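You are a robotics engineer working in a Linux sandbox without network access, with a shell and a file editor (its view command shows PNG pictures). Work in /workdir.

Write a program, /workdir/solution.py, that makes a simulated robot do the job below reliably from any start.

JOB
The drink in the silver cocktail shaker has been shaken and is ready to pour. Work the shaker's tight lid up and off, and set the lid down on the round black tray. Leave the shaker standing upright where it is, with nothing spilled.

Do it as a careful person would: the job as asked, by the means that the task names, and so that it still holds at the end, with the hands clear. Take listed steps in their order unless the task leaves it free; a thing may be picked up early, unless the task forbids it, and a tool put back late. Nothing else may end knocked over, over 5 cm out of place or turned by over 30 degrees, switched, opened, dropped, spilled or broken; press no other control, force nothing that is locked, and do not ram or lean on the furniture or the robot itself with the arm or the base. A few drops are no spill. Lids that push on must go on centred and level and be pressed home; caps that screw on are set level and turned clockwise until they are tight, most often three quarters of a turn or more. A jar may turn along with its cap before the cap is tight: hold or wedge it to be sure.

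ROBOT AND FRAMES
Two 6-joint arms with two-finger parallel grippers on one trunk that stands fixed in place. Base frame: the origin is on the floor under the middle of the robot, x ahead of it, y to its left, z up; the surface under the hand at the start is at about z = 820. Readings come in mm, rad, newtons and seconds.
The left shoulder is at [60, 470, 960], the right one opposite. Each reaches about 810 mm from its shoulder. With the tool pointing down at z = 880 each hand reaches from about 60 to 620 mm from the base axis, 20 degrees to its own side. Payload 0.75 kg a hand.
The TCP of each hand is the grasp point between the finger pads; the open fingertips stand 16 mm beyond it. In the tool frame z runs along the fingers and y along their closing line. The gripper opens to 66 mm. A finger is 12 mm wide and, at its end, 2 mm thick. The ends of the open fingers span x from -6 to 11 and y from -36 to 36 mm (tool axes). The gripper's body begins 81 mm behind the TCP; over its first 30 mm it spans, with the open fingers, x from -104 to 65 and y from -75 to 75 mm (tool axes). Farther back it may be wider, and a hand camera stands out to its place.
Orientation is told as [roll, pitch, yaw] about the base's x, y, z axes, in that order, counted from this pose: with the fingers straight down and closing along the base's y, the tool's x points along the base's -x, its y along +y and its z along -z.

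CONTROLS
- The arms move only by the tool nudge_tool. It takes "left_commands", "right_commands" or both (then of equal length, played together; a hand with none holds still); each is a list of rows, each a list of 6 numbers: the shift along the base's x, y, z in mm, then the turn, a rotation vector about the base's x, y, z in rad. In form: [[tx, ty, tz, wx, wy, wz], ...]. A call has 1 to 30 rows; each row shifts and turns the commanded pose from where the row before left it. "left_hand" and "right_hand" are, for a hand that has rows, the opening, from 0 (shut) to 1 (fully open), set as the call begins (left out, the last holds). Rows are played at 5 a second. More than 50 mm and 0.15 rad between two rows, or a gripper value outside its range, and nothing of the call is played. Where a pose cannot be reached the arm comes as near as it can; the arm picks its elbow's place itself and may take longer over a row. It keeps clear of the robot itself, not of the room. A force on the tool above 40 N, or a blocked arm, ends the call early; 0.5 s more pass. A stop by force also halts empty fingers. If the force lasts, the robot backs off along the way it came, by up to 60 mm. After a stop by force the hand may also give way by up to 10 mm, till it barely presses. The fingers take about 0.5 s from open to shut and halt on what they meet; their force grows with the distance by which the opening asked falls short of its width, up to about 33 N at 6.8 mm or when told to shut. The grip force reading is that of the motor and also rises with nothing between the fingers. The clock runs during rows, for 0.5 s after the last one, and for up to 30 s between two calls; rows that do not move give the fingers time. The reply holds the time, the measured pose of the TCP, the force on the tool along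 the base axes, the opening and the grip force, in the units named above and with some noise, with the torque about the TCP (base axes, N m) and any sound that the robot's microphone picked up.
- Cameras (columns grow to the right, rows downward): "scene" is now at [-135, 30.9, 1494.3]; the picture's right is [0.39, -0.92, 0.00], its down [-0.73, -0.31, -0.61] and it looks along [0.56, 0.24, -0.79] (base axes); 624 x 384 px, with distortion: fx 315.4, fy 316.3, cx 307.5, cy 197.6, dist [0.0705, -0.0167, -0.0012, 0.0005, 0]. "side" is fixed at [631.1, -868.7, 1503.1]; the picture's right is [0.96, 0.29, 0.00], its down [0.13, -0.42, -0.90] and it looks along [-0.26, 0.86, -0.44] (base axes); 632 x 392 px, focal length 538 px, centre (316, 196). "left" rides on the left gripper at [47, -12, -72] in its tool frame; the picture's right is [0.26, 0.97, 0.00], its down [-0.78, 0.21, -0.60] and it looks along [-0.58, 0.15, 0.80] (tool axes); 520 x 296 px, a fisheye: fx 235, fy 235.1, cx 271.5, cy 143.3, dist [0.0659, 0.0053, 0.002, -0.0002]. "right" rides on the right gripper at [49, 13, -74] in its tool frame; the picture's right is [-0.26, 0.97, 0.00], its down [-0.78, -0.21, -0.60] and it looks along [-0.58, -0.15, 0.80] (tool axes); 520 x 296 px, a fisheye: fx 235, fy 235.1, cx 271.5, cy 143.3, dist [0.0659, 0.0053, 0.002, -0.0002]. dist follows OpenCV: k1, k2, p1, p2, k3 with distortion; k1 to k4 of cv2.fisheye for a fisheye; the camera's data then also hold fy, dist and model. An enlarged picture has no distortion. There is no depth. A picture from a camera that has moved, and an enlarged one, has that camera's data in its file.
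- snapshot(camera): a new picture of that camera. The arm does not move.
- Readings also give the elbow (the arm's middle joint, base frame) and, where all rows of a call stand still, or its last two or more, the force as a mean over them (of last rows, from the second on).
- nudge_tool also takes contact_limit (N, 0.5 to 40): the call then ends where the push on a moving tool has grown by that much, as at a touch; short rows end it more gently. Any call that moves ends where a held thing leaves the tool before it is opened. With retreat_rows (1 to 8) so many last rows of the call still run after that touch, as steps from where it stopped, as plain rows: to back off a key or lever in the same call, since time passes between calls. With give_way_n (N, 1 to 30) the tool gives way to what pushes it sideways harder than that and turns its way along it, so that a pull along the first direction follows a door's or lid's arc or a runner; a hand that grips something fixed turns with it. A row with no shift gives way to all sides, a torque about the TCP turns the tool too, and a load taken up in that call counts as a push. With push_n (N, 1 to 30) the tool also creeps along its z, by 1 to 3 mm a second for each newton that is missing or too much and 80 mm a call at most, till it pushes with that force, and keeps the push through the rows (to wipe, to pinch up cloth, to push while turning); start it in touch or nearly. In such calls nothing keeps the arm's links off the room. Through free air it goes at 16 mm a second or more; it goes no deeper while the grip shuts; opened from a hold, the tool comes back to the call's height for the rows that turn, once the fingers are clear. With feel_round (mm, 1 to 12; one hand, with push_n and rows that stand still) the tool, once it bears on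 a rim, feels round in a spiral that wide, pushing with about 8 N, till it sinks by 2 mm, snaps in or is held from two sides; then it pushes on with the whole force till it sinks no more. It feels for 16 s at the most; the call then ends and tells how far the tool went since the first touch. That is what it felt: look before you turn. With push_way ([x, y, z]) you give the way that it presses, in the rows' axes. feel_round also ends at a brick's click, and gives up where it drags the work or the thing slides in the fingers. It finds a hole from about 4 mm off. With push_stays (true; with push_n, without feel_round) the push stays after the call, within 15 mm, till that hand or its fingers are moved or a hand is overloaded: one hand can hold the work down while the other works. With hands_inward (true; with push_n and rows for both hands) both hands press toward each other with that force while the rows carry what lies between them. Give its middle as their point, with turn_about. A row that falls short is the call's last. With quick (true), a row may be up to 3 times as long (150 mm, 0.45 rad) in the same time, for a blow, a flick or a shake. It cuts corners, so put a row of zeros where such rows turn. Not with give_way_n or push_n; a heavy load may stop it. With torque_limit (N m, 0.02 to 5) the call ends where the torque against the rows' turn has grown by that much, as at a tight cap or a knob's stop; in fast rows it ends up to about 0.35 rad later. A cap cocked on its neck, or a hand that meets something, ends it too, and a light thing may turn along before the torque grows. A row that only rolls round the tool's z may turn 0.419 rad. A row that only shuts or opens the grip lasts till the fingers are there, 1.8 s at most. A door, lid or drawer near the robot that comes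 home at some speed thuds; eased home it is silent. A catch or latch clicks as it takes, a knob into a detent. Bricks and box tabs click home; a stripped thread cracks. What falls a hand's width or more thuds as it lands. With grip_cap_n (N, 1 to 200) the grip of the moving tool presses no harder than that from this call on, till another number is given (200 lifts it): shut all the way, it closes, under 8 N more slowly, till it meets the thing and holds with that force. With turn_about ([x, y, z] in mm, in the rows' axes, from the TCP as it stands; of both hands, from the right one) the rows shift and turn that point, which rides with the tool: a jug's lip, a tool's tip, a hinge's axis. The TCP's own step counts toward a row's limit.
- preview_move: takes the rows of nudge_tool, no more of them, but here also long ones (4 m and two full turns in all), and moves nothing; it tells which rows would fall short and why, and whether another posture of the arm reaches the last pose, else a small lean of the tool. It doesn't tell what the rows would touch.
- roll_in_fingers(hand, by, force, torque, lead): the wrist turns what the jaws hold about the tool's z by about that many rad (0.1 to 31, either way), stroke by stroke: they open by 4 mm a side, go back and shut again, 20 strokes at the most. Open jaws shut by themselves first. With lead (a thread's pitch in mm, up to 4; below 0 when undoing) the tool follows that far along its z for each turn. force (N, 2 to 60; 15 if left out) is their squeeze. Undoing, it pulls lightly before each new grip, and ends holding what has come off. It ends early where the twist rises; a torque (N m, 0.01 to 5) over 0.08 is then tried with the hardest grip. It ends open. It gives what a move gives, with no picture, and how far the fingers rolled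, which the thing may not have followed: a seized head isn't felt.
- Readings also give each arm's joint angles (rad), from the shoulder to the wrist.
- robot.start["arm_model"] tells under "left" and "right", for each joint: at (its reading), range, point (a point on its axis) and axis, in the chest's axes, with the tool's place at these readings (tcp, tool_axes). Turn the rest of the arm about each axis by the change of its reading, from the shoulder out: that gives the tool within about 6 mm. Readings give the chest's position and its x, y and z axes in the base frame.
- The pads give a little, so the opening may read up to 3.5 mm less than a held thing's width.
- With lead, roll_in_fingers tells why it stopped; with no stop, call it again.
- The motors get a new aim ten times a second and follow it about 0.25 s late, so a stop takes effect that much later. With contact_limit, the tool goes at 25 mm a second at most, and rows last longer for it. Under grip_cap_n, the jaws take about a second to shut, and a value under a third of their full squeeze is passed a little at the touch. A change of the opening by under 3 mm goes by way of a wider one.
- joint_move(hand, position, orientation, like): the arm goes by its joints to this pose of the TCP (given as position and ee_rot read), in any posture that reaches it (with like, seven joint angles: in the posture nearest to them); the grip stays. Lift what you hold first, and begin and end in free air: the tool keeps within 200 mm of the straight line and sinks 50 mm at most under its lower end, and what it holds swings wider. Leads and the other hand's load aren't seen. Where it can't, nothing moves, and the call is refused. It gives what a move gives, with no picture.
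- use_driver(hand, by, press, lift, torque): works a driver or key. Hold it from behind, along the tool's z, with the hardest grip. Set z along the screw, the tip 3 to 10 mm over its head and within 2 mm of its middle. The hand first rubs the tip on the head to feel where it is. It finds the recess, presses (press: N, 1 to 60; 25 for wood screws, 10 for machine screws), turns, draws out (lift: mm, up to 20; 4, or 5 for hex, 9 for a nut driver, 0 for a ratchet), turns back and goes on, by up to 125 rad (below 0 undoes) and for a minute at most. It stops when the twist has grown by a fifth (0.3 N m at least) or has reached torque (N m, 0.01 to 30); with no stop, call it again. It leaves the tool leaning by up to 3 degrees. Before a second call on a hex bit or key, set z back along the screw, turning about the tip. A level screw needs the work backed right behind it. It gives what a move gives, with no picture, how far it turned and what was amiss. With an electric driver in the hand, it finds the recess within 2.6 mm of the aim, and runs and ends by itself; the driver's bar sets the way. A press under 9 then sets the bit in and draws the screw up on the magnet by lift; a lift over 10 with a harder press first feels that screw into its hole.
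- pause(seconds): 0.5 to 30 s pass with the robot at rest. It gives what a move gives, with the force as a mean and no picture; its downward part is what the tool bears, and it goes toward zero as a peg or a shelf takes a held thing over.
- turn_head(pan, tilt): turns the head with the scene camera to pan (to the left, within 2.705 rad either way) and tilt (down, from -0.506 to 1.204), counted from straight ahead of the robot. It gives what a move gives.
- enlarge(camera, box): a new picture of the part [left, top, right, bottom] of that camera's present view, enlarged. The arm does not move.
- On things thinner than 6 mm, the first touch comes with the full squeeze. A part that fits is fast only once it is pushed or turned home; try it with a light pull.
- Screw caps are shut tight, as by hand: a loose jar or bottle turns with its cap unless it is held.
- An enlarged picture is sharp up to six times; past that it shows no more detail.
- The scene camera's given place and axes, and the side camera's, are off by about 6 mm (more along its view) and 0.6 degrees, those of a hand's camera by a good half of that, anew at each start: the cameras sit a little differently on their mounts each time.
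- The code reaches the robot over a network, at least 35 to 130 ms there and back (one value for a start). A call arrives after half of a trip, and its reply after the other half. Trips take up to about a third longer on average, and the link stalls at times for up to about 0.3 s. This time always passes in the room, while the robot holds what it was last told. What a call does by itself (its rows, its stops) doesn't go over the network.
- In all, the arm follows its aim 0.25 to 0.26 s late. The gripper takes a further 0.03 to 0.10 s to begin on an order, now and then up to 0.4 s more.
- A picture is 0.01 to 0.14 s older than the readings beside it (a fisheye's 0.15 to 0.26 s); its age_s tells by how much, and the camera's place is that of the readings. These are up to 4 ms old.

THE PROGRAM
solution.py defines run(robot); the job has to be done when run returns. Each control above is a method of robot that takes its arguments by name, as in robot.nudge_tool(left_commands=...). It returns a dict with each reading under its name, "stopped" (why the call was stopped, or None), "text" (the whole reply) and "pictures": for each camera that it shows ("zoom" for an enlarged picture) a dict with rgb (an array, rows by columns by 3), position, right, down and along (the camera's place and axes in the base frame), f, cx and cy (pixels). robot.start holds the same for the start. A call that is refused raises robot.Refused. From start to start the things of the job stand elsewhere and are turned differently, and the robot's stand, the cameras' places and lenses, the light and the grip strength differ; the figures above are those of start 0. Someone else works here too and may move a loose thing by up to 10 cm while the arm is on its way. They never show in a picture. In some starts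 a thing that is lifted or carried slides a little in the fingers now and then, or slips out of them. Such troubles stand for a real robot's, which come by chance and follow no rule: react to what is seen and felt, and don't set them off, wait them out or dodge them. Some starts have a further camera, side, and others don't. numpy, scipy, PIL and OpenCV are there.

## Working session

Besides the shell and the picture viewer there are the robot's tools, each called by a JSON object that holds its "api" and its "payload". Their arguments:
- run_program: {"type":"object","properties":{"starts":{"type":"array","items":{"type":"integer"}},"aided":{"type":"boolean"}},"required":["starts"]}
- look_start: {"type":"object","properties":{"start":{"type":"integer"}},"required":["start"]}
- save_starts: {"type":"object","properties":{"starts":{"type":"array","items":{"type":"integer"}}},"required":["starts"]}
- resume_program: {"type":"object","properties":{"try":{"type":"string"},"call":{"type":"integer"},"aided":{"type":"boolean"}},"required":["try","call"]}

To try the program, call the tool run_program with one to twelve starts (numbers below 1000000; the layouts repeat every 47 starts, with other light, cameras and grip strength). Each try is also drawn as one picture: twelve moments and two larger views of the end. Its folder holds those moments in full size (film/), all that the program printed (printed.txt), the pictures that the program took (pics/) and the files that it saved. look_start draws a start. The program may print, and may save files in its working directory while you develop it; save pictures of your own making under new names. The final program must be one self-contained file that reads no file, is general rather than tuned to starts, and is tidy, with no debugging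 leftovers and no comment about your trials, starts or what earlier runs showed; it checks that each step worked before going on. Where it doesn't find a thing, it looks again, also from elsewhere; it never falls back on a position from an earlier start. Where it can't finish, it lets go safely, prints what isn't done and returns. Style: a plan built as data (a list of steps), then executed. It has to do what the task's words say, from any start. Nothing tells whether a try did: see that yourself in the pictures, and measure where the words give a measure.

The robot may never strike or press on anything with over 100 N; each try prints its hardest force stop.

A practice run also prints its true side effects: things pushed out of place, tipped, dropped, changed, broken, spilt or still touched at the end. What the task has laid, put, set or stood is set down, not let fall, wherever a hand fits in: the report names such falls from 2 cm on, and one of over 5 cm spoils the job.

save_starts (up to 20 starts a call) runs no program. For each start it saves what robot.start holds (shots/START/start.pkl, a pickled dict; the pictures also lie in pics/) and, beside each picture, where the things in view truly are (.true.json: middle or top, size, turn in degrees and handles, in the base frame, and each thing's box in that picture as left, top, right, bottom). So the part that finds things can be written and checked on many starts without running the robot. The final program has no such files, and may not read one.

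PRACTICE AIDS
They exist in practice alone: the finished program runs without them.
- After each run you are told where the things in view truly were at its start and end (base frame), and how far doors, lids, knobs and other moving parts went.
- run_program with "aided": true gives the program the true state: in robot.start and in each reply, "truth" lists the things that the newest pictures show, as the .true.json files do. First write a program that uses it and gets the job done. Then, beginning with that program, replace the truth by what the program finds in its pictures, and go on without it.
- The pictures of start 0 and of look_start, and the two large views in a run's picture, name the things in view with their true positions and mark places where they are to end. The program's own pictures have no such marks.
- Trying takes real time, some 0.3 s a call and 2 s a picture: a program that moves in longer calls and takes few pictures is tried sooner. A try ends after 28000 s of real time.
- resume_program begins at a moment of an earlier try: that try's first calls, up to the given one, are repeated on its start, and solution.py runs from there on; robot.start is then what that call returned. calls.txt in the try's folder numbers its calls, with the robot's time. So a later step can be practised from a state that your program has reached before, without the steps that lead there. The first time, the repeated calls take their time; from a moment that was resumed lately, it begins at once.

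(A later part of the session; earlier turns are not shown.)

```bash
cd /workdir; cat p_job.py
```

```text
# ------------------------------------------------------------------- grips

# A way to take the lid: the dip of the fingers, their roll (1 or -1) and the part taken,
# 0 for the knob and 1 or -1 for a side of the rim.
Grip = namedtuple('Grip', 'pitch roll part')
FOOT_PITCH = np.radians(25)
LIFT = 45.
FINGERS = [(2, side * 36, z) for side in (-1, 1) for z in (16, -5, -30)]
HAND_BODY = np.array([(x, y, z) for x in (-104, -48, 8, 65) for y in (-75, -25, 25, 75) for z in (-81, -130, -180)])


def foot_pose(arm, shaker, height, back):
    """The hand's pose at a height on the shaker's axis, drawn back across it by back."""
    axis = shaker.axes[:, 2]
    point = shaker.foot + axis * height
    ahead = unit(np.cross(arm.across(point), axis))
    axes = np.c_[ahead, np.cross(axis, ahead), axis] @ pointing(0, FOOT_PITCH)
    for _ in range(3):
        fingers, across = axes[:, 2], arm.across(point)
        axes = rotation(-axis * (fingers @ across) / (np.cross(axis, fingers) @ across)) @ axes
    return Pose(point - back * ahead, axes)


def lid_pose(arm, lid, grip):
    """The hand's pose for a grip: fingertips just over the dome and past the knob's axis, or astride the rim."""
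    axis, position = lid.axes[:, 2], lid.foot
    for _ in range(3):
        z = pointing(arm.bearing(position), grip.pitch)[:, 2]
        y, rise = unit(np.cross(axis, z)), z @ axis
        if grip.part:
            position = lid.foot + grip.part * 43 * y + (8 / max(rise, .3) - 16) * z
        else:
            level = np.sqrt(1 - rise ** 2)
            position = (lid.foot + (KNOB_BASE + 2 - 16 * rise + 7.4 * level) * axis
                        - max(16 * level + 7.4 * rise - 6, -1) * unit(z - rise * axis))
    return Pose(position, np.c_[np.cross(y, z), y, z] * [grip.roll, grip.roll, 1])


def station(arm, lid, grip, distance):
    """A pose on the way in to the lid; far ones face its middle, so that no finger hides it."""
    position, axes = lid_pose(arm, lid, grip)
    aside = axes[:, 1] * (axes[:, 1] @ (lid.foot - position)) * (distance > 60)
    return arm.stand_off(Pose(position + aside, axes), distance)


def room(pose, shaker, tray):
    """How far an open hand keeps from the shaker, the tray's rim, the counter and the low things on it."""
    points = pose.position + np.vstack([FINGERS, HAND_BODY]) @ pose.axes.T
    heights = points[:, 2] - COUNTER
    from_shaker, from_tray = (np.linalg.norm((points - thing.foot)[:, :2], axis=1) for thing in (shaker, tray))
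    return min(np.maximum(from_shaker - 50, heights - 165).min(),
               np.maximum(abs(from_tray - 170) - 5, heights - 20).min(),
               heights[:len(FINGERS)].min() + 5, heights[len(FINGERS):].min() - 15)


def vantage(arm, point, shaker, tray):
    """A pose from which the hand's camera looks down on a point, as steeply as reach and room allow."""
    poses = [arm.stand_off(Pose(point, pointing(arm.bearing(point), pitch)), distance)
             for distance in (160, 220) for pitch in np.arange(1.3, .5, -.1)]
    return min(poses, key=lambda pose: arm.strain(pose) + max(50 - room(pose, shaker, tray), 0))


def grip_cost(arm, lid, grip, shaker, tray):
    pose = lid_pose(arm, lid, grip)
    dip, way_dip = np.arcsin(-lid.axes[:, 2] @ pose.axes @ np.c_[UP, arm.WAY])
    if grip.part:
        suits = max(dip, way_dip) < -.45
    else:
        suits = min(dip, way_dip) > -.15 and dip < 1.25 and (grip.roll == 1 or not is_upright(lid.axes))
    if not suits:
        return np.inf
    space = min(room(station(arm, lid, grip, distance), shaker, tray) for distance in (0, 45, 80, 140))
    return (arm.strain(pose) + arm.strain(Pose(pose.position + LIFT * UP, pose.axes)) + max(12 - space, 0) / 3
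            + abs(dip - (-np.pi / 2 if grip.part else .7)) + abs(arm.posture(pose)[0][6]) / 4)


def choose_grip(arm, lid, shaker, tray):
    grips = [Grip(pitch, roll, part) for pitch in np.radians(np.arange(15, 106, 2.5))
             for roll in (1, -1) for part in (0, 1, -1)]
    cost, grip = min((grip_cost(arm, lid, grip, shaker, tray), grip) for grip in grips)
    if cost > 8:
        raise Setback('the lid lies where the hand cannot take it')
    return grip


# --------------------------------------------------------------------- job

class Eyes:
    """What the head's camera finds."""
    WORKSPACE = (500, 150), (300, 600)
    HEAD_POSES = [(.25, .85), (-.15, .8), (.65, .8), (.25, 1.1)]

    def __init__(self, link):
        self.link = link
        self.head = self.scene = self.earlier = None

    def look_for(self, finder, *hints):
        for head in self.HEAD_POSES:
            if head != self.head:
                self.link.act('turn_head', pan=head[0], tilt=head[1])
                self.head = head
            self.scene = self.link.snapshot('scene')
            place = finder(*hints)
            if place:
                return place
        raise Setback(f'the {finder.__name__} was not found')

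    def look_closely(self, shape, guess, shift=10, lean=.008):
        middle = guess.foot + guess.axes[:, 2] * shape.pivot
        size = max(np.vstack(shape.walls).max(), 100) * 1.1
        half = size * self.scene['f'] / np.linalg.norm(middle - self.scene['position'])
        rows, columns = self.scene['rgb'].shape[:2]
        u, v = project(self.scene, middle)
        u, v = np.clip(u, half, columns - half), np.clip(v, half, rows - half)
        picture = self.link.enlarge('scene', [int(x) for x in (u - half, v - half, u + half, v + half)])
        return fit(picture, shape, guess, [shift, shift, 4], lean)

    def shaker(self):
        found = []
        for shape in (SHAKER, OPEN_SHAKER):
            found += [(guess, shape) for guess in search(self.scene, shape, COUNTER, *self.WORKSPACE)]
        best = Place(None, LEVEL, .14)
        for guess, shape in sorted(found, key=lambda item: -item[0].score):
            best = max(best, self.look_closely(shape, guess), key=lambda place: place.score)
            if best.score > .2:
                break
        return None if best.foot is None else best._replace(axes=LEVEL)

    def tray(self, last=None):
        """Where it was last seen, the part of its rim that an arm leaves in view will do."""
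        place = search(self.scene, TRAY, COUNTER, *self.WORKSPACE)[0]
        unmoved = last is not None and level_distance(place.foot, last.foot) < 20
        return place if place.score > (.1 if unmoved else .22) else None

    def lid_at(self, guess):
        place = self.look_closely(LID, guess, 8, .1)
        return place if place.score > SURE else None

    def leads_to_lid(self, shaker):
        """Where a loose lid may be: where the picture has changed since it sat on the shaker, or behind that."""
        picture = dict(self.scene, mask=changes(self.earlier, self.scene, shaker))
        guess = max((search(picture, LID, COUNTER + rest_height(axes), *self.WORKSPACE, axes)[0]
                     for axes in ATTITUDES), key=lambda place: place.score)
        if guess.score > SEEN:
            yield guess
        for distance in (110, 210):
            yield Place(shaker.foot + distance * unit((shaker.foot - picture['position']) * [1, 1, 0]), LEVEL, 0)

    def still_there(self, shaker):
        for shape in (SHAKER, OPEN_SHAKER):
            now = self.look_closely(shape, shaker, 4)
            if now.score > .13 and level_distance(now.foot, shaker.foot) < 10:
                return True
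        return False


class Job:
    HOVER = 80.

    def __init__(self, robot):
        self.link = Link(robot)
        self.eyes = Eyes(self.link)
        self.left, self.right = Arm(self.link, 'left'), Arm(self.link, 'right')
        self.shaker = self.tray = self.lid = None
        self.grip, self.in_hand, self.floor = Grip(0, 1, 0), None, None
        self.holds_shaker = self.carries_lid = False

    def take_stock(self):
        """With the free hands out of the way, see where everything is now."""
        for arm in (self.left, self.right):
            if not arm.close_by:
                arm.park()
        if self.carries_lid:
            return
        self.lid = None
        self.tray = self.eyes.look_for(self.eyes.tray)
        self.shaker = self.eyes.look_for(self.eyes.shaker)
        seat = Place(self.shaker.foot + UP * LID_SEAT, LEVEL, 0)
        self.lid = self.eyes.lid_at(seat) or (None if self.in_hand else seat)
        if self.holds_shaker:
            return
        if self.lid:
            self.eyes.earlier = self.eyes.scene
        else:
            self.find_loose_lid()

    def find_loose_lid(self):
        """A lid off the tray may lie any way up, which only a look from close by tells."""
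        arm = self.left
        for lead in self.eyes.leads_to_lid(self.shaker):
            lid = lead
            if not (lead.score > SURE and self.is_on_tray(lead)):
                arm.come_to(vantage(arm, middle_of(lead), self.shaker, self.tray))
                self.link.act('pause', seconds=.5)
                lid = fit_any_way_up(arm.look(), middle_of(lead), 18 if lead.score else 30)
            if lid.score > SURE:
                self.lid = lid
                return
        raise Setback('the lid was not found')

    def is_on_tray(self, lid):
        return not is_on_shaker(lid) and level_distance(middle_of(lid), self.tray.foot) < 125

    def face_lid(self):
        self.grip = choose_grip(self.left, self.lid, self.shaker, self.tray)
        self.left.come_to(station(self.left, self.lid, self.grip, 200))

    def face_shaker(self):
        self.right.travel(foot_pose(self.right, self.shaker, 180, 170))
        if not self.eyes.still_there(self.shaker):
            raise Setback('the shaker has been moved')

    def hold_shaker(self):
        arm = self.right
        arm.close_by = True
        arm.travel(foot_pose(arm, self.shaker, 80, 140))
        self.link.act('pause', seconds=.5)
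        place = arm.see(SHAKER, self.shaker, 18, .06)
        for height, back, shift, lean in [(48, 90, 5, .03), (34, 55, 2.5, .015)]:
            arm.reach(foot_pose(arm, place, height, back), slack=(8, 2, 5))
            place = arm.see(SHAKER, place, shift, lean)
        if not self.eyes.still_there(self.shaker):
            raise Setback('the shaker has been moved')
        for back in (42, 30, 18, 9):
            arm.reach(foot_pose(arm, place, 30, back), slack=(3, .8, 3), step=5, tries=3)
        arm.set_opening(0)
        if arm.width < 60:
            raise Setback('the right hand has no hold on the shaker')
        self.holds_shaker = True

    def grip_lid(self):
        arm = self.left
        arm.close_by = True
        arm.travel(station(arm, self.lid, self.grip, 140))
        arm.set_opening(1)
        lid = arm.see(LID, self.lid, 20, .06)
        if is_on_shaker(self.lid):
            self.grip = choose_grip(arm, lid, self.shaker._replace(foot=lid.foot - UP * LID_SEAT), self.tray)
        for distance, shift, lean in [(80, 6, .03), (45, 4, .02)]:
            arm.reach(station(arm, lid, self.grip, distance), slack=(8, 2, 5))
            lid = arm.see(LID, lid, shift, lean)
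        arm.reach(station(arm, lid, self.grip, 22), slack=(4, 1, 3), step=8, tries=2)
        lid = arm.see_again(LID, lid)
        arm.reach(lid_pose(arm, lid, self.grip), slack=(2, 1, 1.5), step=5)
        arm.set_opening(0)
        self.note_hold(lid)
        self.check_hold()

    def held_lid(self):
        arm = self.left
        return Place(arm.position + arm.axes @ self.in_hand.foot, arm.axes @ self.in_hand.axes, 0)

    def note_hold(self, lid):
        arm = self.left
        self.in_hand = Place((lid.foot - arm.position) @ arm.axes, arm.axes.T @ lid.axes, 0)

    def has_lid(self):
        return .3 < self.left.width < 12 if self.grip.part else 26 < self.left.width < 38

    def check_hold(self):
        """Make sure that the lid is between the fingers; if it has slid there, note its new place."""
        if not self.has_lid():
            raise Setback('the lid is not in the fingers')
        lid = fit(self.left.look(), LID, self.held_lid(), [3, 3, 8], .04)
        if lid.score > SEEN:
            self.note_hold(lid)

    def work_lid_off(self):
        """Pull in small steps against the other hand, and rock the lid if it stays."""
        left, right = self.left, self.right
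        start, foot_height, foot_width = left.position, right.position[2], right.width
        pull = 6 * UP - 1.2 * unit((start - left.shoulder) * [1, 1, 0])
        right.nudge(-14 * UP if self.link.aims['right'].position[2] > foot_height else -8 * UP, step=5)
        for count in range(16):
            rock = left.across(start) * .05 * np.cos(np.pi * count / 2) * (count > 5)
            try:
                self.link.act('nudge_tool', **left.rows(pull, rock, 2), **right.rows(-1.5 * UP, count=2))
            except Setback:
                right.nudge(-14 * UP, step=5)
            if left.width < 28:
                raise Setback('the lid has slipped out of the fingers')
            if right.width < foot_width - 2:
                self.holds_shaker = False
                raise Setback('the shaker slips in the fingers')
            if (left.position[2] - start[2]) - (right.position[2] - foot_height) > 10:
                break
        else:
            raise Setback('the lid does not come off')
        self.carries_lid = True
        left.nudge(start + LIFT * UP - left.position, step=12)
        right.ease_off()
        self.check_hold()

    def lift_lid(self):
        self.carries_lid = True
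        self.left.ease_off()
        self.left.nudge(self.HOVER * UP, step=8)
        self.check_hold()

    def pose_over_tray(self):
        """The hand's pose with the lid level, or as it lay, over the tray and as near its middle as it reaches."""
        arm = self.left
        axes, lid_axes = arm.axes, self.held_lid().axes
        if is_upright(lid_axes):
            axes = rotation(np.cross(lid_axes[:, 2], UP)) @ axes
        axes = rotation(UP * (arm.bearing(self.tray.foot) - arm.bearing(arm.position))) @ axes
        foot = self.tray.foot + UP * (TRAY_FLOOR + rest_height(axes @ self.in_hand.axes) + self.HOVER)
        for short in (0, 20, 40, 60):
            position = foot - axes @ self.in_hand.foot - short * unit((foot - arm.shoulder) * [1, 1, 0])
            if arm.posture(Pose(position, axes))[1] > arm.SPARE:
                break
        return arm.in_plane(position, axes)

    def clear_shaker(self):
        """Where the shaker stands between the lid and the tray, take the lid over it."""
        middle = middle_of(self.held_lid())
        way = unit((self.tray.foot - middle) * [1, 1, 0])
        ahead, aside = (self.shaker.foot - middle) @ np.c_[way, np.cross(UP, way)]
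        if ahead > -50 and abs(aside) < 105:
            if middle[2] < COUNTER + 200:
                self.left.nudge((COUNTER + 245 - middle[2]) * UP, step=15)
            self.left.nudge((ahead + 110) * way)

    def carry_lid(self):
        arm = self.left
        for _ in range(4):
            arm.reach(self.pose_over_tray(), slack=20, tries=1)
            self.check_hold()
            self.tray = self.eyes.look_for(self.eyes.tray, self.tray)
            goal = self.pose_over_tray()
            if level_distance(goal.position, arm.position) < 30:
                self.floor = goal.position[2] - self.HOVER
                return
        raise Setback('the tray does not stay in one place')

    def set_lid_down(self):
        arm = self.left
        arm.nudge(min(self.floor + 40 - arm.position[2], -20) * UP, step=8)
        arm.lower_to_rest(self.floor - 50)
        self.carries_lid = False
        arm.leave()

    def release_shaker(self):
        self.holds_shaker = False
        self.right.leave()

    def stand_back(self):
        """After a setback each hand leaves, unless it has the loose lid or the shaker safely in it."""
        self.carries_lid = self.carries_lid and self.has_lid()
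        if not self.carries_lid:
            self.left.leave()
        if not self.holds_shaker:
            self.right.leave()

    def put_lid_anywhere(self):
        if self.carries_lid and self.has_lid():
            self.left.nudge(-20 * UP, step=8)
            self.floor = COUNTER + 40
            self.left.lower_to_rest(self.floor - 50)
            self.carries_lid = False


def make_plan(job):
    """The steps that are left, as things now stand."""
    hold = [Step('go to the shaker', job.face_shaker), Step('hold the shaker', job.hold_shaker)]
    face, grip = [Step('go to the lid', job.face_lid)], [Step('grip the lid', job.grip_lid)]
    work_off, lift = [Step('work the lid off', job.work_lid_off)], [Step('lift the lid', job.lift_lid)]
    deliver = [Step('clear the shaker', job.clear_shaker), Step('carry the lid to the tray', job.carry_lid),
               Step('set the lid down', job.set_lid_down)]
    release = [Step('let go of the shaker', job.release_shaker)]
    if job.carries_lid:
        return deliver + release
    if job.lid and is_on_shaker(job.lid):
        return face + ([] if job.holds_shaker else hold) + grip + work_off + deliver + release
    if job.holds_shaker:
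        return release
    return [] if job.is_on_tray(job.lid) else face + grip + lift + deliver


def execute(plan):
    """Carry out the steps up to the first setback; tells whether all went well."""
    for step in plan:
        try:
            step.action()
        except Setback as setback:
            print(f'Could not {step.name}: {setback}')
            return False
    return True


def run(robot):
    job = Job(robot)
    look = [Step('stand back', job.stand_back), Step('see how things stand', job.take_stock)]
    for _ in range(ROUNDS):
        if execute(look):
            plan = make_plan(job)
            if not plan:
                print('Done: the lid rests on the tray and the shaker stands open.')
                return
            execute(plan)
    for step in [Step('put the lid down', job.put_lid_anywhere), Step('stand back', job.stand_back),
                 Step('let go of the shaker', job.release_shaker)]:
        execute([step])
    print('Not done: the lid was not seen resting on the tray.')
```

```bash
cd /workdir; cat p_head.py; cat dbg.py
```

```text
"""Take the lid off a cocktail shaker and set it down on the round tray.

The right hand holds the shaker at its foot, the only place narrow enough for
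the gripper. The left hand works the lid off by its knob and takes it to the
tray. Things are found by fitting their outlines to the edges in a picture.
Lengths are in mm, angles in rad.
"""
from collections import namedtuple

import cv2
import numpy as np
from scipy.spatial.transform import Rotation

UP = np.array([0., 0., 1.])
LEVEL = np.eye(3)
COUNTER = 820.
SEEN, SURE = .14, .21
ROUNDS = 9

# A round thing: stretches of its wall, its sharp rings and the inner corner of a recess
# in its foot, as (height, radius), and the height of the part whose place matters most.
Shape = namedtuple('Shape', 'walls rings recesses pivot')
Place = namedtuple('Place', 'foot axes score')
Pose = namedtuple('Pose', 'position axes')
Step = namedtuple('Step', 'name action')

BODY = [(4, 31.2), (80, 35.6), (155.5, 40.8)]
DOME = [(4.5, 43.1), (10, 42.7), (15, 41.3), (21, 38.6), (27, 34.5), (32.4, 28), (34.6, 22), (35.5, 16.5)]
KNOB = [(35.5, 16.8), (55, 16.8)]
LID_RINGS = [(1.8, 44.6), (57, 15.2)]
LID_SEAT = 156.
KNOB_BASE = 35.5
TRAY_FLOOR = 4.


def raised(profile, by):
    return [(height + by, radius) for height, radius in profile]


LID = Shape([DOME, KNOB], LID_RINGS, [(10, 41.3)], 25)
SHAKER = Shape([BODY, raised(DOME, LID_SEAT), raised(KNOB, LID_SEAT)],
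               [(.8, 29.8)] + raised(LID_RINGS, LID_SEAT), [], 80)
OPEN_SHAKER = Shape([BODY + [(165, 41.3)]], [(.8, 29.8), (165, 41.3)], [], 80)
TRAY = Shape([[(2, 165), (22, 175)]], [(24, 175)], [], 20)


class Setback(Exception):
    """A step did not have the result that it should."""


# ---------------------------------------------------------------- geometry

def unit(vector):
    return vector / np.linalg.norm(vector, axis=-1, keepdims=True)


def rotation(vector):
    return Rotation.from_rotvec(vector).as_matrix()


def turn_between(start, end):
    return Rotation.from_matrix(end @ start.T).as_rotvec()


def level_distance(a, b):
    return np.linalg.norm((a - b)[:2])


def is_upright(axes):
    return axes[2, 2] > .7


def middle_of(lid):
    return lid.foot + lid.axes[:, 2] * LID.pivot


def is_on_shaker(lid):
    return lid.foot[2] > COUNTER + 100


def rest_height(axes):
    """How high the lid's foot is over a surface on which the lid rests with these axes."""
    height, radius = np.vstack([DOME, KNOB, LID_RINGS]).T
    return max(radius * np.hypot(*axes[:2, 2]) - height * axes[2, 2]) + 1.8


def pointing(yaw, pitch):
    """Tool axes with the fingers along yaw, dipped by pitch, and closing level."""
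    z = np.array([np.cos(yaw) * np.cos(pitch), np.sin(yaw) * np.cos(pitch), -np.sin(pitch)])
    y = np.array([-np.sin(yaw), np.cos(yaw), 0])
    return np.c_[np.cross(y, z), y, z]


# ------------------------------------------------------------------ vision

def project(picture, points):
    axes = np.float32([picture['right'], picture['down'], picture['along']])
    local = (np.float32(points) - np.float32(picture['position'])) @ axes.T
    depth = np.maximum(local[..., 2], 1.)
    a, b = local[..., 0] / depth, local[..., 1] / depth
    if picture.get('model') == 'radial':
        k1, k2, p1, p2, k3 = picture['dist']
        r2 = np.minimum(a * a + b * b, 3.)
        gain = 1 + r2 * (k1 + r2 * (k2 + r2 * k3))
        a, b = (a * gain + 2 * p1 * a * b + p2 * (r2 + 2 * a * a),
                b * gain + p1 * (r2 + 2 * b * b) + 2 * p2 * a * b)
    return np.float32(np.stack([picture['cx'] - .5 + picture['f'] * a,
                                picture['cy'] - .5 + picture.get('fy', picture['f']) * b], -1))


def circle(height, radius, start, gap):
    angle = start + np.linspace(0, 2 * np.pi, int(2 * np.pi * radius / gap), endpoint=False)
    cosine, sine, zero = np.cos(angle), np.sin(angle), 0 * angle
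    return np.c_[radius * cosine, radius * sine, height + zero], np.c_[-sine, cosine, zero]


def outline(shape, eye, gap):
    """Points, gap apart, and tangents of the edges that a shape shows to an eye (its own frame)."""
    distance, bearing = np.hypot(*eye[:2]), np.arctan2(eye[1], eye[0])
    points, tangents = [], []
    for wall in map(np.array, shape.walls):
        arc = np.r_[0, np.cumsum(np.hypot(*np.diff(wall, axis=0).T))]
        along = np.linspace(0, arc[-1], 400)
        before, here, after = (np.array([np.interp(along + d, arc, column) for column in wall.T])
                               for d in (-3, 0, 3))
        (height, radius), (rise, flare) = here, after - before
        cosine = (radius - flare / np.maximum(rise, 1e-3) * (height - eye[2])) / distance
        grazed = abs(cosine) < 1
        if not grazed.any():
            continue
        for side in (-1, 1):
            angle = bearing + side * np.arccos(np.clip(cosine, -1, 1))
            point = np.c_[radius * np.cos(angle), radius * np.sin(angle), height][grazed]
            normal = np.c_[rise * np.cos(angle), rise * np.sin(angle), -flare][grazed]
            tangent = unit(np.cross(normal, point - eye))
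            length = np.r_[0, np.cumsum(abs((np.diff(point, axis=0) * tangent[1:]).sum(1)))]
            marks = np.arange(min(gap / 2, length[-1]), length[-1] + 1e-9, gap)
            keep = np.unique(np.searchsorted(length, marks))
            points.append(point[keep])
            tangents.append(tangent[keep])
    for height, radius in shape.rings:
        point, tangent = circle(height, radius, bearing, gap)
        points.append(point)
        tangents.append(tangent)
    points, tangents, solid = np.vstack(points), np.vstack(tangents), np.vstack(shape.walls)
    rays = points[:, None] + unit(eye - points)[:, None] * np.geomspace(2, 220, 40)[:, None]
    inside = np.interp(rays[..., 2], solid[:, 0], solid[:, 1], left=0, right=0) - 1.5
    shown = (np.hypot(rays[..., 0], rays[..., 1]) >= inside).all(1)
    points, tangents = points[shown], tangents[shown]
    for height, radius in shape.recesses * int(eye[2] < 0):
        point, tangent = circle(height, radius, bearing, gap)
        shown = np.hypot(*(point + (eye - point) * height / (height - eye[2])).T[:2]) < radius + 1
        points, tangents = np.vstack([points, point[shown]]), np.vstack([tangents, tangent[shown]])
    return points, tangents


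def edge_field(picture, sigma=1.1):
    """Thin edges, coded by their direction alone: on polished steel contrast tells little."""
    grey = cv2.GaussianBlur(np.sqrt(np.float32(picture['rgb']).mean(2) + 8) * 16, (0, 0), sigma)
    gx, gy = cv2.Sobel(grey, -1, 1, 0, scale=1 / 8), cv2.Sobel(grey, -1, 0, 1, scale=1 / 8)
    slope = np.hypot(gx, gy) + 1e-6
    v, u = np.indices(slope.shape, np.float32)
    beside = [cv2.remap(slope, u + s * gx / slope, v + s * gy / slope, cv2.INTER_LINEAR) for s in (-1, 1)]
    weight = (slope >= np.maximum(*beside)) * slope ** 2 / (slope ** 2 + 1.5 ** 2) * picture.get('mask', 1)
    weight[:3] = weight[-3:] = weight[:, :3] = weight[:, -3:] = 0
    angle = np.arctan2(gy, gx)
    return np.float32(np.dstack([weight * wave(n * angle) for n in (2, 4) for wave in (np.cos, np.sin)]))


def soften(field, blur):
    near, far = (cv2.GaussianBlur(field, (0, 0), sigma) for sigma in (blur, 3 * blur + 2))
    return (near - .7 * far) * blur * 1.8


def agreement(picture, field, points, tangents):
    """How well each of several outlines lies along the picture's edges."""
    pixels = project(picture, points)
    dx, dy = np.moveaxis(project(picture, points + tangents) - pixels, -1, 0)
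    square = dx * dx + dy * dy + 1e-9
    c, s = (dy * dy - dx * dx) / square, -2 * dx * dy / square
    found = cv2.remap(field, pixels[..., 0], pixels[..., 1], cv2.INTER_LINEAR, borderValue=0)
    return (.6 * (found[..., 0] * c + found[..., 1] * s)
            + .4 * (found[..., 2] * (c * c - s * s) + found[..., 3] * 2 * c * s)).mean(1)


def search(picture, shape, height, middle, half, axes=LEVEL, count=3):
    """The likeliest places of a shape with its foot at this height in a rectangle about middle."""
    field = soften(edge_field(picture, .8), 1.3)
    tile = np.stack(np.meshgrid(*[np.arange(-50, 50, 5)] * 2, [0]), -1).reshape(-1, 3)
    feet, scores = [], []
    for dx in np.arange(50 - half[0], half[0], 100):
        for dy in np.arange(50 - half[1], half[1], 100):
            centre = np.array([middle[0] + dx, middle[1] + dy, height])
            points, tangents = outline(shape, (picture['position'] - centre) @ axes, 6)
            feet.append(centre + tile)
            scores.append(agreement(picture, field, points @ axes.T + feet[-1][:, None], tangents[None] @ axes.T))
    feet, scores, places = np.vstack(feet), np.concatenate(scores), []
    for _ in range(count):
        best = scores.argmax()
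        places.append(Place(feet[best], axes, scores[best]))
        scores[np.linalg.norm(feet - feet[best], axis=1) < 45] = -1
    return places


# Rounds of a fit, coarse to fine: blur (px), gap (mm), new trials, trials kept.
FIT_ROUNDS = [(6, 7, 0, 300), (5, 7, 6000, 200), (3.5, 6, 5000, 100), (2.5, 5, 4000, 60), (1.8, 4, 3000, 30),
              (1.3, 3, 2000, 10), (1, 2, 800, 4), (1, 2, 800, 1), (.9, 2, 600, 1)]


def fit(picture, shape, guess, shift, lean):
    """The place of a shape, given a guess that may be off by about shift and lean."""
    rng = np.random.default_rng(0)
    field = edge_field(picture)
    pivot = UP * shape.pivot
    centre = guess.foot + guess.axes @ pivot
    sight = centre - picture['position']
    pixel = np.linalg.norm(sight) / picture['f']
    spread = np.r_[np.ones(3) * shift, lean, lean]

    def placed(trials):
        axes = guess.axes @ rotation(np.c_[trials[:, 3:], np.zeros(len(trials))])
        return centre + trials[:, :3] - axes @ pivot, axes

    trials = np.vstack([np.zeros(5), rng.uniform(-2, 2, (12000, 5)) * spread])
    for blur, gap, new, kept in FIT_ROUNDS:
        steps = rng.normal(size=(new, 5)) * [1, 1, 1, 1 / 60, 1 / 60] * rng.uniform(.15, 1, (new, 1))
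        steps[:, :3] += unit(sight) * rng.normal(size=(new, 1)) * 2
        steps = np.clip(steps * blur * pixel, -spread, spread)
        trials = np.vstack([trials, trials[rng.integers(len(trials), size=new)] + steps])
        feet, axes = placed(trials)
        points, tangents = map(np.float32, outline(shape, (picture['position'] - feet[0]) @ axes[0], gap))
        turns, soft = np.float32(axes).transpose(0, 2, 1), soften(field, blur)
        scores = np.concatenate([
            agreement(picture, soft, points @ turns[part] + np.float32(feet[part, None]), tangents @ turns[part])
            for part in np.array_split(np.arange(len(trials)), 6)])
        order = np.argsort(.002 * ((trials / spread) ** 2).sum(1) - scores)[:kept]
        trials = trials[order]
    foot, axes = feet[order[0]], axes[order[0]]
    pixels = project(picture, points @ axes.T + foot)[None]
    mask = picture.get('mask', np.ones(field.shape[:2], np.uint8))
    in_view = cv2.remap(mask, pixels[..., 0], pixels[..., 1], cv2.INTER_NEAREST, borderValue=0).mean()
    return Place(foot, axes, float(scores[order[0]] / max(in_view, .5)))


# The ways a loose lid comes to rest: upright, leaning, on its side, on its knob.
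ATTITUDES = [rotation(UP * heading) @ rotation([0, tilt, 0])
             for tilt, count in [(0, 1), (.5, 6), (2.13, 12), (np.pi, 1)]
             for heading in np.linspace(0, 2 * np.pi, count, endpoint=False)]


def fit_any_way_up(picture, middle, shift):
    """The lid's place near middle; of fits that are about as good, one in which it can rest."""
    places = []
    for axes in ATTITUDES:
        place = fit(picture, LID, Place(middle - axes[:, 2] * LID.pivot, axes, 0), [shift, shift, 12], .13)
        places.append(place._replace(score=place.score - .1 * abs(place.axes[2, 2] - axes[2, 2])))
    return max(places, key=lambda place: place.score)


def changes(earlier, picture, shaker):
    """A mask of the patches, the shaker aside, in which a picture differs from an earlier one."""
    then, now = (cv2.GaussianBlur(np.sqrt(np.float32(p['rgb']) + 8), (0, 0), 1) for p in (earlier, picture))
    mask = cv2.morphologyEx(np.uint8(abs(now - then).max(2) > .5), cv2.MORPH_OPEN, np.ones((3, 3)))
    mask = cv2.dilate(mask, np.ones((9, 9)))
    points = outline(SHAKER, picture['position'] - shaker.foot, 6)[0] * [1.15, 1.15, 1] + shaker.foot
    return cv2.fillConvexPoly(mask, cv2.convexHull(np.int32(project(picture, points))), 0)


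# One finger in tool axes, y counted from its pad: edges (from, to, samples) and corners.
FINGER_EDGES = [((7.4, 0, 16), (-2.4, 0, 16), 10), ((-2.4, 0, 16), (-10.6, 0, -25), 20),
                ((7.4, 1.8, 16), (13.4, 11.2, -10), 20), ((7.4, 0, 16), (13.8, 0, -10), 8)]
FINGER_HULL = [(8.2, -.8, 16.5), (-3.2, -.8, 16.5), (8.2, 2.6, 16.5), (-15, -.8, -40),
               (21, -.8, -35), (21, 21, -35), (-15, 21, -35)]


def on_fingers(points, width):
    return [(np.array(points) + [0, width / 2, 0]) * [1, side, 1] for side in (-1, 1)]


def mount_error(picture, position, axes, width):
    """How far, in tool axes, a hand's camera sees its own fingers from where they should be."""
    points, tangents = [], []
    for start, end, samples in FINGER_EDGES:
        for a, b in on_fingers([start, end], width):
            points.append(a + (b - a) * np.linspace(.05, .95, samples)[:, None])
            tangents.append(np.tile(unit(b - a), (samples, 1)))
    points, tangents = np.vstack(points) @ axes.T + position, np.vstack(tangents) @ axes.T
    rng, field = np.random.default_rng(0), edge_field(picture)
    trials = rng.uniform(-12, 12, (6000, 3))
    for blur, kept, step in [(5, 60, 2), (3, 20, 1.2), (2, 5, .6), (1, 1, .3), (1, 1, .1), (1, 1, 0)]:
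        scores = agreement(picture, soften(field, blur), points + (trials @ axes.T)[:, None], tangents[None])
        best = trials[np.argsort(-scores)[:kept]]
        trials = np.vstack([best, best[rng.integers(kept, size=1500)] + rng.normal(size=(1500, 3)) * step])
    return best[0], float(scores.max())


def finger_mask(picture, position, axes, width):
    mask = np.ones(picture['rgb'].shape[:2], np.uint8)
    for hull in on_fingers(FINGER_HULL, width):
        pixels = project(picture, hull @ axes.T + position).clip(-5000, 5000)
        cv2.fillConvexPoly(mask, cv2.convexHull(np.int32(pixels)), 0)
    return mask




# ======== development wrapper (not part of the final program) ========
import pickle as _pk, traceback as _tb
np.set_printoptions(precision=1,suppress=True,linewidth=200)
_LOG=[]; _FITS=[]; _ST={'n':0,'truth':None,'r':None}
def lg(*a): open('log.txt','a').write(' '.join(map(str,a))+'\n')
class _Proxy:
    def __init__(s,r): s._r=r; s.start=r.start; s.Refused=r.Refused; _ST['r']=r.start
    def __getattr__(s,name):
        def f(**kw):
            _ST['n']+=1
            try: r=getattr(s._r,name)(**kw)
            except s._r.Refused as e: lg(f"[{_ST['n']}] {name} REFUSED {e}"); raise
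            _LOG.append((name,kw,{k:v for k,v in r.items() if k!='pictures'}))
            o=f"[{_ST['n']}] {name} t={r.get('time_s')}"+(f" STOP={r['stopped']}" if r.get('stopped') else '')+(f" HEARD {r['heard']}" if r.get('heard') else '')
            if 'left_position' in r:
                _ST['r']=r
                for h in ('left','right'):
                    if h+'_commands' in kw or kw.get('hand')==h:
                        c=np.sum(kw[h+'_commands'],0)[:3] if h+'_commands' in kw else np.array(kw['position'])
                        o+=f"\n    {h[0]} c{c} p{np.array(r[h+'_position'])} F{np.array(r[h+'_force'])} w{r[h+'_width']} g{r[h+'_grasp_force']} q{np.degrees(r[h+'_joint angles'])[4:].round()}"
            else: o+=' '+kw.get('camera','')
            t=' '.join(f"{t['name'][-6:]}{t['centre']} y{t['yaw']} t{t['tilt']}" for t in r.get('truth',[]) or [] if 'shaker' in t['name'])
            if t and t!=_ST['truth']: o+='\n    T '+t; _ST['truth']=t
            for l in r['text'].split('\n'):
                if not l.startswith(('left_','right_','time_s','chest','head','left joints','right joints','taken','heard','stops so far')) and 'of its own' not in l: o+='\n    # '+l
            lg(o); return r
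        return f
def show(c,shape,pl,txt=''):
    im=np.ascontiguousarray(c['rgb'][...,::-1]).copy()
    P,T=outline(shape,(c['position']-pl.foot)@pl.axes,4)
    for p in project(c,P@pl.axes.T+pl.foot):
        if abs(p).max()<5000: cv2.circle(im,tuple((p*16).astype(int)),14,(0,255,0),-1,cv2.LINE_AA,4)
    cv2.putText(im,txt,(5,18),0,.55,(0,255,255),2)
    return im
_fit=fit
def fit(picture,shape,guess,shift,lean):
    pl=_fit(picture,shape,guess,shift,lean); g=lambda p:p.foot+p.axes[:,2]*shape.pivot
    lg('>> fit',round(pl.score,3),g(pl),'d',g(pl)-g(guess),'tilt',np.degrees(pl.axes[:2,2]))
    _FITS.append(dict(n=_ST['n'],pic=picture,shape=tuple(shape),guess=tuple(guess),shift=shift,lean=lean,place=tuple(pl),r=_ST['r'] and {k:v for k,v in _ST['r'].items() if k!='pictures'}))
    cv2.imwrite(f"fit{_ST['n']:03d}_{len(_FITS):02d}.jpg",show(picture,shape,pl,f"{_ST['n']} {pl.score:.2f}"))
    return pl
_any=fit_any_way_up
def fit_any_way_up(picture,middle,shift):
    global fit
    keep=fit; all_=[]
    def rec(*a): all_.append(_fit(*a)); return all_[-1]
    fit=rec
    try: pl=_any(picture,middle,shift)
    finally: fit=keep
    for p in sorted(all_,key=lambda p:-p.score)[:4]:
        a=p.axes[:,2]; lg('>> any',round(p.score,3),middle_of(p),'tilt',np.degrees(np.arccos(a[2])).round(),'head',np.degrees(np.arctan2(a[1],a[0])).round())
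    _FITS.append(dict(n=_ST['n'],pic=picture,shape=tuple(LID),guess=(middle,LEVEL,0),shift=shift,lean=None,place=tuple(pl),r=None))
    cv2.imwrite(f"fit{_ST['n']:03d}_{len(_FITS):02d}.jpg",show(picture,LID,pl,f"{_ST['n']} any {pl.score:.2f}"))
    return pl
_search=search
def search(picture,shape,*a,**k):
    r=_search(picture,shape,*a,**k); (shape is not LID or r[0].score>.13) and lg('>> search',shape.pivot,(100*r[0].axes[:,2]).round(),[(p.foot[:2].astype(int).tolist(),round(float(p.score),2)) for p in r]); return r
_look=Arm.look
_LOOKS=[]
def _l(s):
    c=_look(s); _LOOKS.append(dict(n=_ST['n'],hand=s.name,pic=c,p=s.position,R=s.axes,w=s.width,mount=s.mount)); lg('>> look',s.name,s.mount,round(s.mount_score,2)); return c
Arm.look=_l
def _wrap(name):
    f=getattr(Job,name)
    def g(s,*a,**k):
        lg('=====',name)
        try: return f(s,*a,**k)
        except Setback as e: lg('===== SETBACK in',name,e); raise
    g.__name__=name; setattr(Job,name,g)
for _n in 'take_stock find_loose_lid face_lid face_shaker hold_shaker grip_lid work_lid_off lift_lid clear_shaker carry_lid set_lid_down release_shaker stand_back put_lid_anywhere'.split():
    if hasattr(Job,_n): _wrap(_n)
_cg=choose_grip
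def choose_grip(arm,lid,sh,tr):
    g=_cg(arm,lid,sh,tr); lg('>> grip',np.degrees(g.pitch).round(1),g.roll,g.part,'cost',round(grip_cost(arm,lid,g,sh,tr),2),'lid',lid.foot,(100*lid.axes[:,2]).round()); return g
_print=print
def print(*a): lg('PRINT',*a); _print(' '.join(map(str,a))[:70])
_run=run
def run(robot):
    try: _run(_Proxy(robot))
    except Exception: lg(_tb.format_exc()); raise
    finally: _pk.dump(dict(log=_LOG,fits=_FITS,looks=_LOOKS),open('log.pkl','wb'))
```

```bash
cd /workdir; cat pull.py; cat rel.py; python pull.py 'runs/022_*' | head -120
```

```text
import sys,pickle,glob,re,numpy as np
np.set_printoptions(precision=0,suppress=True,linewidth=220)
for d in sorted(sum([glob.glob(a) for a in sys.argv[1:]],[]),key=lambda d:(d.split('_')[0],int(d.split('start')[-1]))):
    L=pickle.load(open(d+'/log.pkl','rb'))['log']; txt=open(d+'/log.txt').read()
    n=0; secs=[]
    for l in txt.split('\n'):
        if l.startswith('===== ') and 'SETBACK' not in l: secs.append((l[6:],n))
        m=re.match(r'\[(\d+)\]',l)
        if m: n=int(m.group(1))
    for (nm,a),(_,b) in zip(secs,secs[1:]):
        if nm!='work_lid_off': continue
        r0=L[a-2][2]; S0=None; o=[]
        for name,kw,r in L[a:b]:
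            if name!='nudge_tool': continue
            u={h:(np.array(r[h+'_position'])-[60,470*s,0])*[1,1,0] for h,s in (('left',1),('right',-1))}; u={h:v/np.linalg.norm(v) for h,v in u.items()}
            S=[np.array(t['centre']) for t in r.get('truth',[]) if t['name']=='cocktail shaker']
            if S and S0 is None: S0=S[0]
            f=lambda h:f"{np.array(r[h+'_force'])@u[h]:.0f},{r[h+'_force'][2]:.0f}"
            o.append(f"{'L'*('left_commands' in kw)}{'R'*('right_commands' in kw)} {f('left')}|{f('right')}"+('!' if r['stopped'] else '')+('POP' if 'pop' in r.get('heard','') else '')+(f" s{np.linalg.norm((S[0]-S0)[:2]):.0f}/{S[0][2]-903:.0f}" if S else ''))
        print(d[5:],'g',round(r0['left_grasp_force']),'Rz0',r0['right_force'][2],'q6',np.degrees([r0['left_joint angles'][5],r0['right_joint angles'][5]]),'\n    '+'; '.join(o))
import sys,pickle,glob,re,numpy as np
from scipy.spatial.transform import Rotation
np.set_printoptions(precision=0,suppress=True,linewidth=220)
which=sys.argv[1]
for d in sorted(sum([glob.glob(a) for a in sys.argv[2:]],[]),key=lambda d:(d.split('_')[0],int(d.split('start')[-1]))):
    L=pickle.load(open(d+'/log.pkl','rb'))['log']; txt=open(d+'/log.txt').read()
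    n=0; secs=[]
    for l in txt.split('\n'):
        if l.startswith('===== ') and 'SETBACK' not in l: secs.append((l[6:],n))
        m=re.match(r'\[(\d+)\]',l)
        if m: n=int(m.group(1))
    for (nm,a),(_,b) in zip(secs,secs[1:]):
        if nm!=which: continue
        if nm=='hold_shaker': a=max(i for i in range(a,b) if L[i][0]=='enlarge')+1
        r0=[r for _,_,r in L[:a] if 'right_position' in r][-1]; P0=np.array(r0['right_position'])
        u=(P0-[60,-470,0])*[1,1,0]; u/=np.linalg.norm(u); F=np.c_[u,np.cross([0,0,1],u),[0,0,1]]
        pit=lambda r:np.degrees(np.arcsin((Rotation.from_euler('xyz',r['right_ee_rot']).as_matrix())[2,2]))
        SS=lambda r:[np.array(t['centre']) for t in r.get('truth',[]) if t['name']=='cocktail shaker']
        S0=[SS(r)[0] for _,_,r in L[:a] if SS(r)][-1]; o=[]
        for name,kw,r in L[a:b]:
            if 'right_commands' not in kw: continue
            p=(np.array(r['right_position'])-P0)@F; S=SS(r)
            o.append(('G' if 'right_hand' in kw else '')+f"{p[0]:.0f},{p[1]:.0f},{p[2]:.1f} {pit(r):.1f}°"+(f" s{(S[0]-S0)@F[:,0]:.0f},{(S[0]-S0)@F[:,1]:.0f}" if S else ''))
        print(d[5:],f"z{P0[2]} {pit(r0):.1f}° w{r0['right_width']}:",' | '.join(o)); break
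022_start11 g 33 Rz0 3.7 q6 [ 33. -28.] 
    R -11,-0|-18,15 s0/0; LR -21,-6|-12,14 s0/0; LR -26,-9|-16,15 s1/0; LR -24,-11|-14,17 s2/0; LR -14,-11|-14,17 s2/0; LR -10,-9|-15,19POP s2/0; LR -5,-9|-22,21 s2/0; L -29,-11|-21,20 s2/0; R -29,-11|0,2 s2/0
022_start15 g 33 Rz0 4.0 q6 [ 36. -32.] 
    R -12,0|-18,15 s0/0; LR -19,-6|-16,14 s0/0; LR -26,-9|-15,16 s1/0; LR -11,-6|-12,15POP s1/0; LR -12,-9|-15,16 s1/0; LR 2,-4|-15,18 s2/0; L -30,-11|-13,18 s2/0; R -27,-9|2,1 s1/0
022_start16 g 33 Rz0 5.8 q6 [ 37. -26.] 
    R -20,-1|-18,21 s0/0; LR -25,-5|-18,22 s1/0; LR -13,-1|-19,22 s2/1; LR -16,-5|-22,25 s2/1; LR -4,-6|-18,25POP s2/1; LR -9,-9|-18,26 s2/1; LR -5,-9|-21,28 s3/2; LR 28,3|-25,28 s3/2; L -22,-11|-24,29 s3/2; R -21,-8|-0,0 s4/0
022_start17 g 24 Rz0 4.0 q6 [ 21. -11.] 
    R 6,6|-20,12 s0/0; LR 4,-3|-18,12 s0/0; LR 2,-6|-14,12 s1/0; LR 0,-10|-20,12 s3/0; LR 2,-12|-10,11 s3/0; LR 4,-15|-12,14 s4/0; LR 2,-18|-14,15 s5/0; LR 20,2|-18,14POP s4/0; L -4,-10|-18,14 s4/0; R -3,-8|-0,4 s3/0
022_start18 g 28 Rz0 4.4 q6 [ 22. -39.] 
    R -14,-1|-18,17 s0/0; LR -6,-0|-15,22 s0/0; LR -7,-7|-16,26 s1/0; LR -7,-8|-19,29 s1/0; LR -7,-12|-24,31 s1/0; LR -3,0|-3,6! s3/1; R 5,2|-4,4! s3/3
022_start18 g 28 Rz0 0.9 q6 [ 28. -44.] 
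    R -9,0|-14,19 s0/3; LR -12,-5|-12,20 s1/4; LR -9,-7|-15,22 s1/4; LR -9,-9|-16,22 s2/5; LR -6,-12|-19,24 s3/5; LR -2,-9|-21,30POP s2/5; LR 4,2|2,4! s2/6; R 3,2|-23,27 s4/8; LR 20,4|-24,31 s4/8; LR 3,2|-1,5! s3/8; R 4,2|-22,30 s3/10; LR -15,-6|-23,29 s7/11; LR -10,-6|-26,30 s7/11; LR -10,-8|1,2! s7/11; R -9,-6|-22,24 s8/13; LR -8,-7|-10,13 s9/1; L -12,-8|-11,11 s9/1; R -10,-7|5,-10 s9/0
022_start19 g 33 Rz0 4.3 q6 [ 22. -10.] 
    R -16,0|-16,11 s0/0; LR -13,-4|-19,12 s1/0; LR -8,-5|-14,12 s1/0; LR -9,-8|-18,13 s2/0; LR -5,-9|-17,14 s3/0; LR -5,-11|-10,13 s4/0; LR 1,-7|-11,15POP s3/0; L 1,-8|-11,15 s3/0; R 2,-8|-1,3 s3/0
022_start21 g 25 Rz0 5.0 q6 [ 34. -25.] 
    R -17,0|-11,13 s0/0; LR -18,-5|-9,15 s0/0; LR -19,-7|-13,18 s1/0; LR -18,-9|-15,19 s1/0; LR -5,-10|-18,23POP s1/0; LR -5,-11|-15,24 s1/0; LR -2,-12|-19,25 s1/1; LR 25,4|-22,27 s1/1; L -8,-10|-21,28 s1/1; R -6,-8|1,1 s2/0
022_start22 g 23 Rz0 3.9 q6 [ 26. -17.] 
    R -14,-1|-20,14 s0/0; LR -5,0|-14,12 s0/0; LR -11,-6|-15,13 s1/0; LR -10,-8|-14,13 s1/0; LR -9,-10|-14,12 s2/0; LR -2,-8|-17,16POP s2/0; LR 2,-9|-15,17 s1/0; L -1,-10|-14,18 s1/0; R 1,-9|-3,3 s1/0
022_start24 g 29 Rz0 4.3 q6 [ 23. -23.] 
    R -9,-1|-19,14 s0/0; LR -11,-6|-15,15 s1/0; LR -9,-8|-16,15 s2/0; LR -9,-11|-15,15 s3/0; LR -8,-13|-10,15 s4/0; LR -1,-10|-12,15POP s4/0; LR -0,-10|-16,17 s4/0; L -3,-10|-15,16 s4/0; R -1,-9|-6,4 s4/0
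022_start25 g 33 Rz0 3.5 q6 [ 24. -21.] 
    R -9,0|-19,13 s0/0; LR -11,-6|-19,14 s1/0; LR -8,-8|-17,14 s2/0; LR -6,-10|-18,14 s3/0; LR -12,-14|-15,14 s4/0; LR -3,-10|-19,16POP s4/0; LR -1,-11|-17,16 s4/0; LR 22,2|-18,16 s5/0; L -0,-9|-16,17 s5/0; R 3,-8|-2,4 s5/0
022_start26 g 34 Rz0 5.7 q6 [ 37. -39.] 
    R -17,0|-15,17 s0/0; LR -26,-6|-17,24 s0/0; LR -23,-8|-21,29 s1/0; LR 12,4|-4,2! s1/0; R -16,-4|-6,4! s1/1
022_start26 g 33 Rz0 1.8 q6 [ 37. -42.] 
    R -3,3|-16,22 s0/1; LR -17,-6|-17,22 s0/2; LR -22,-9|-15,22 s1/3; LR -18,-10|-17,23 s2/4; LR -12,-8|-19,24POP s3/4; LR -5,-6|-21,30 s3/5; LR -7,-9|-22,32 s3/5; L -29,-11|-21,33 s3/5; R -27,-11|5,-12 s1/0
022_start29 g 33 Rz0 3.1 q6 [ 34. -32.] 
    R -8,1|-19,16 s0/0; LR -17,-8|-15,16 s1/0; LR -9,-8|-17,17 s1/0; LR -11,-8|-15,17POP s3/0; LR -4,-9|-13,17 s3/0; LR -3,-9|-12,17 s3/0; LR -1,-9|-13,20 s4/0; L -9,-9|-12,18 s4/0; R -7,-8|-0,2 s4/0
```

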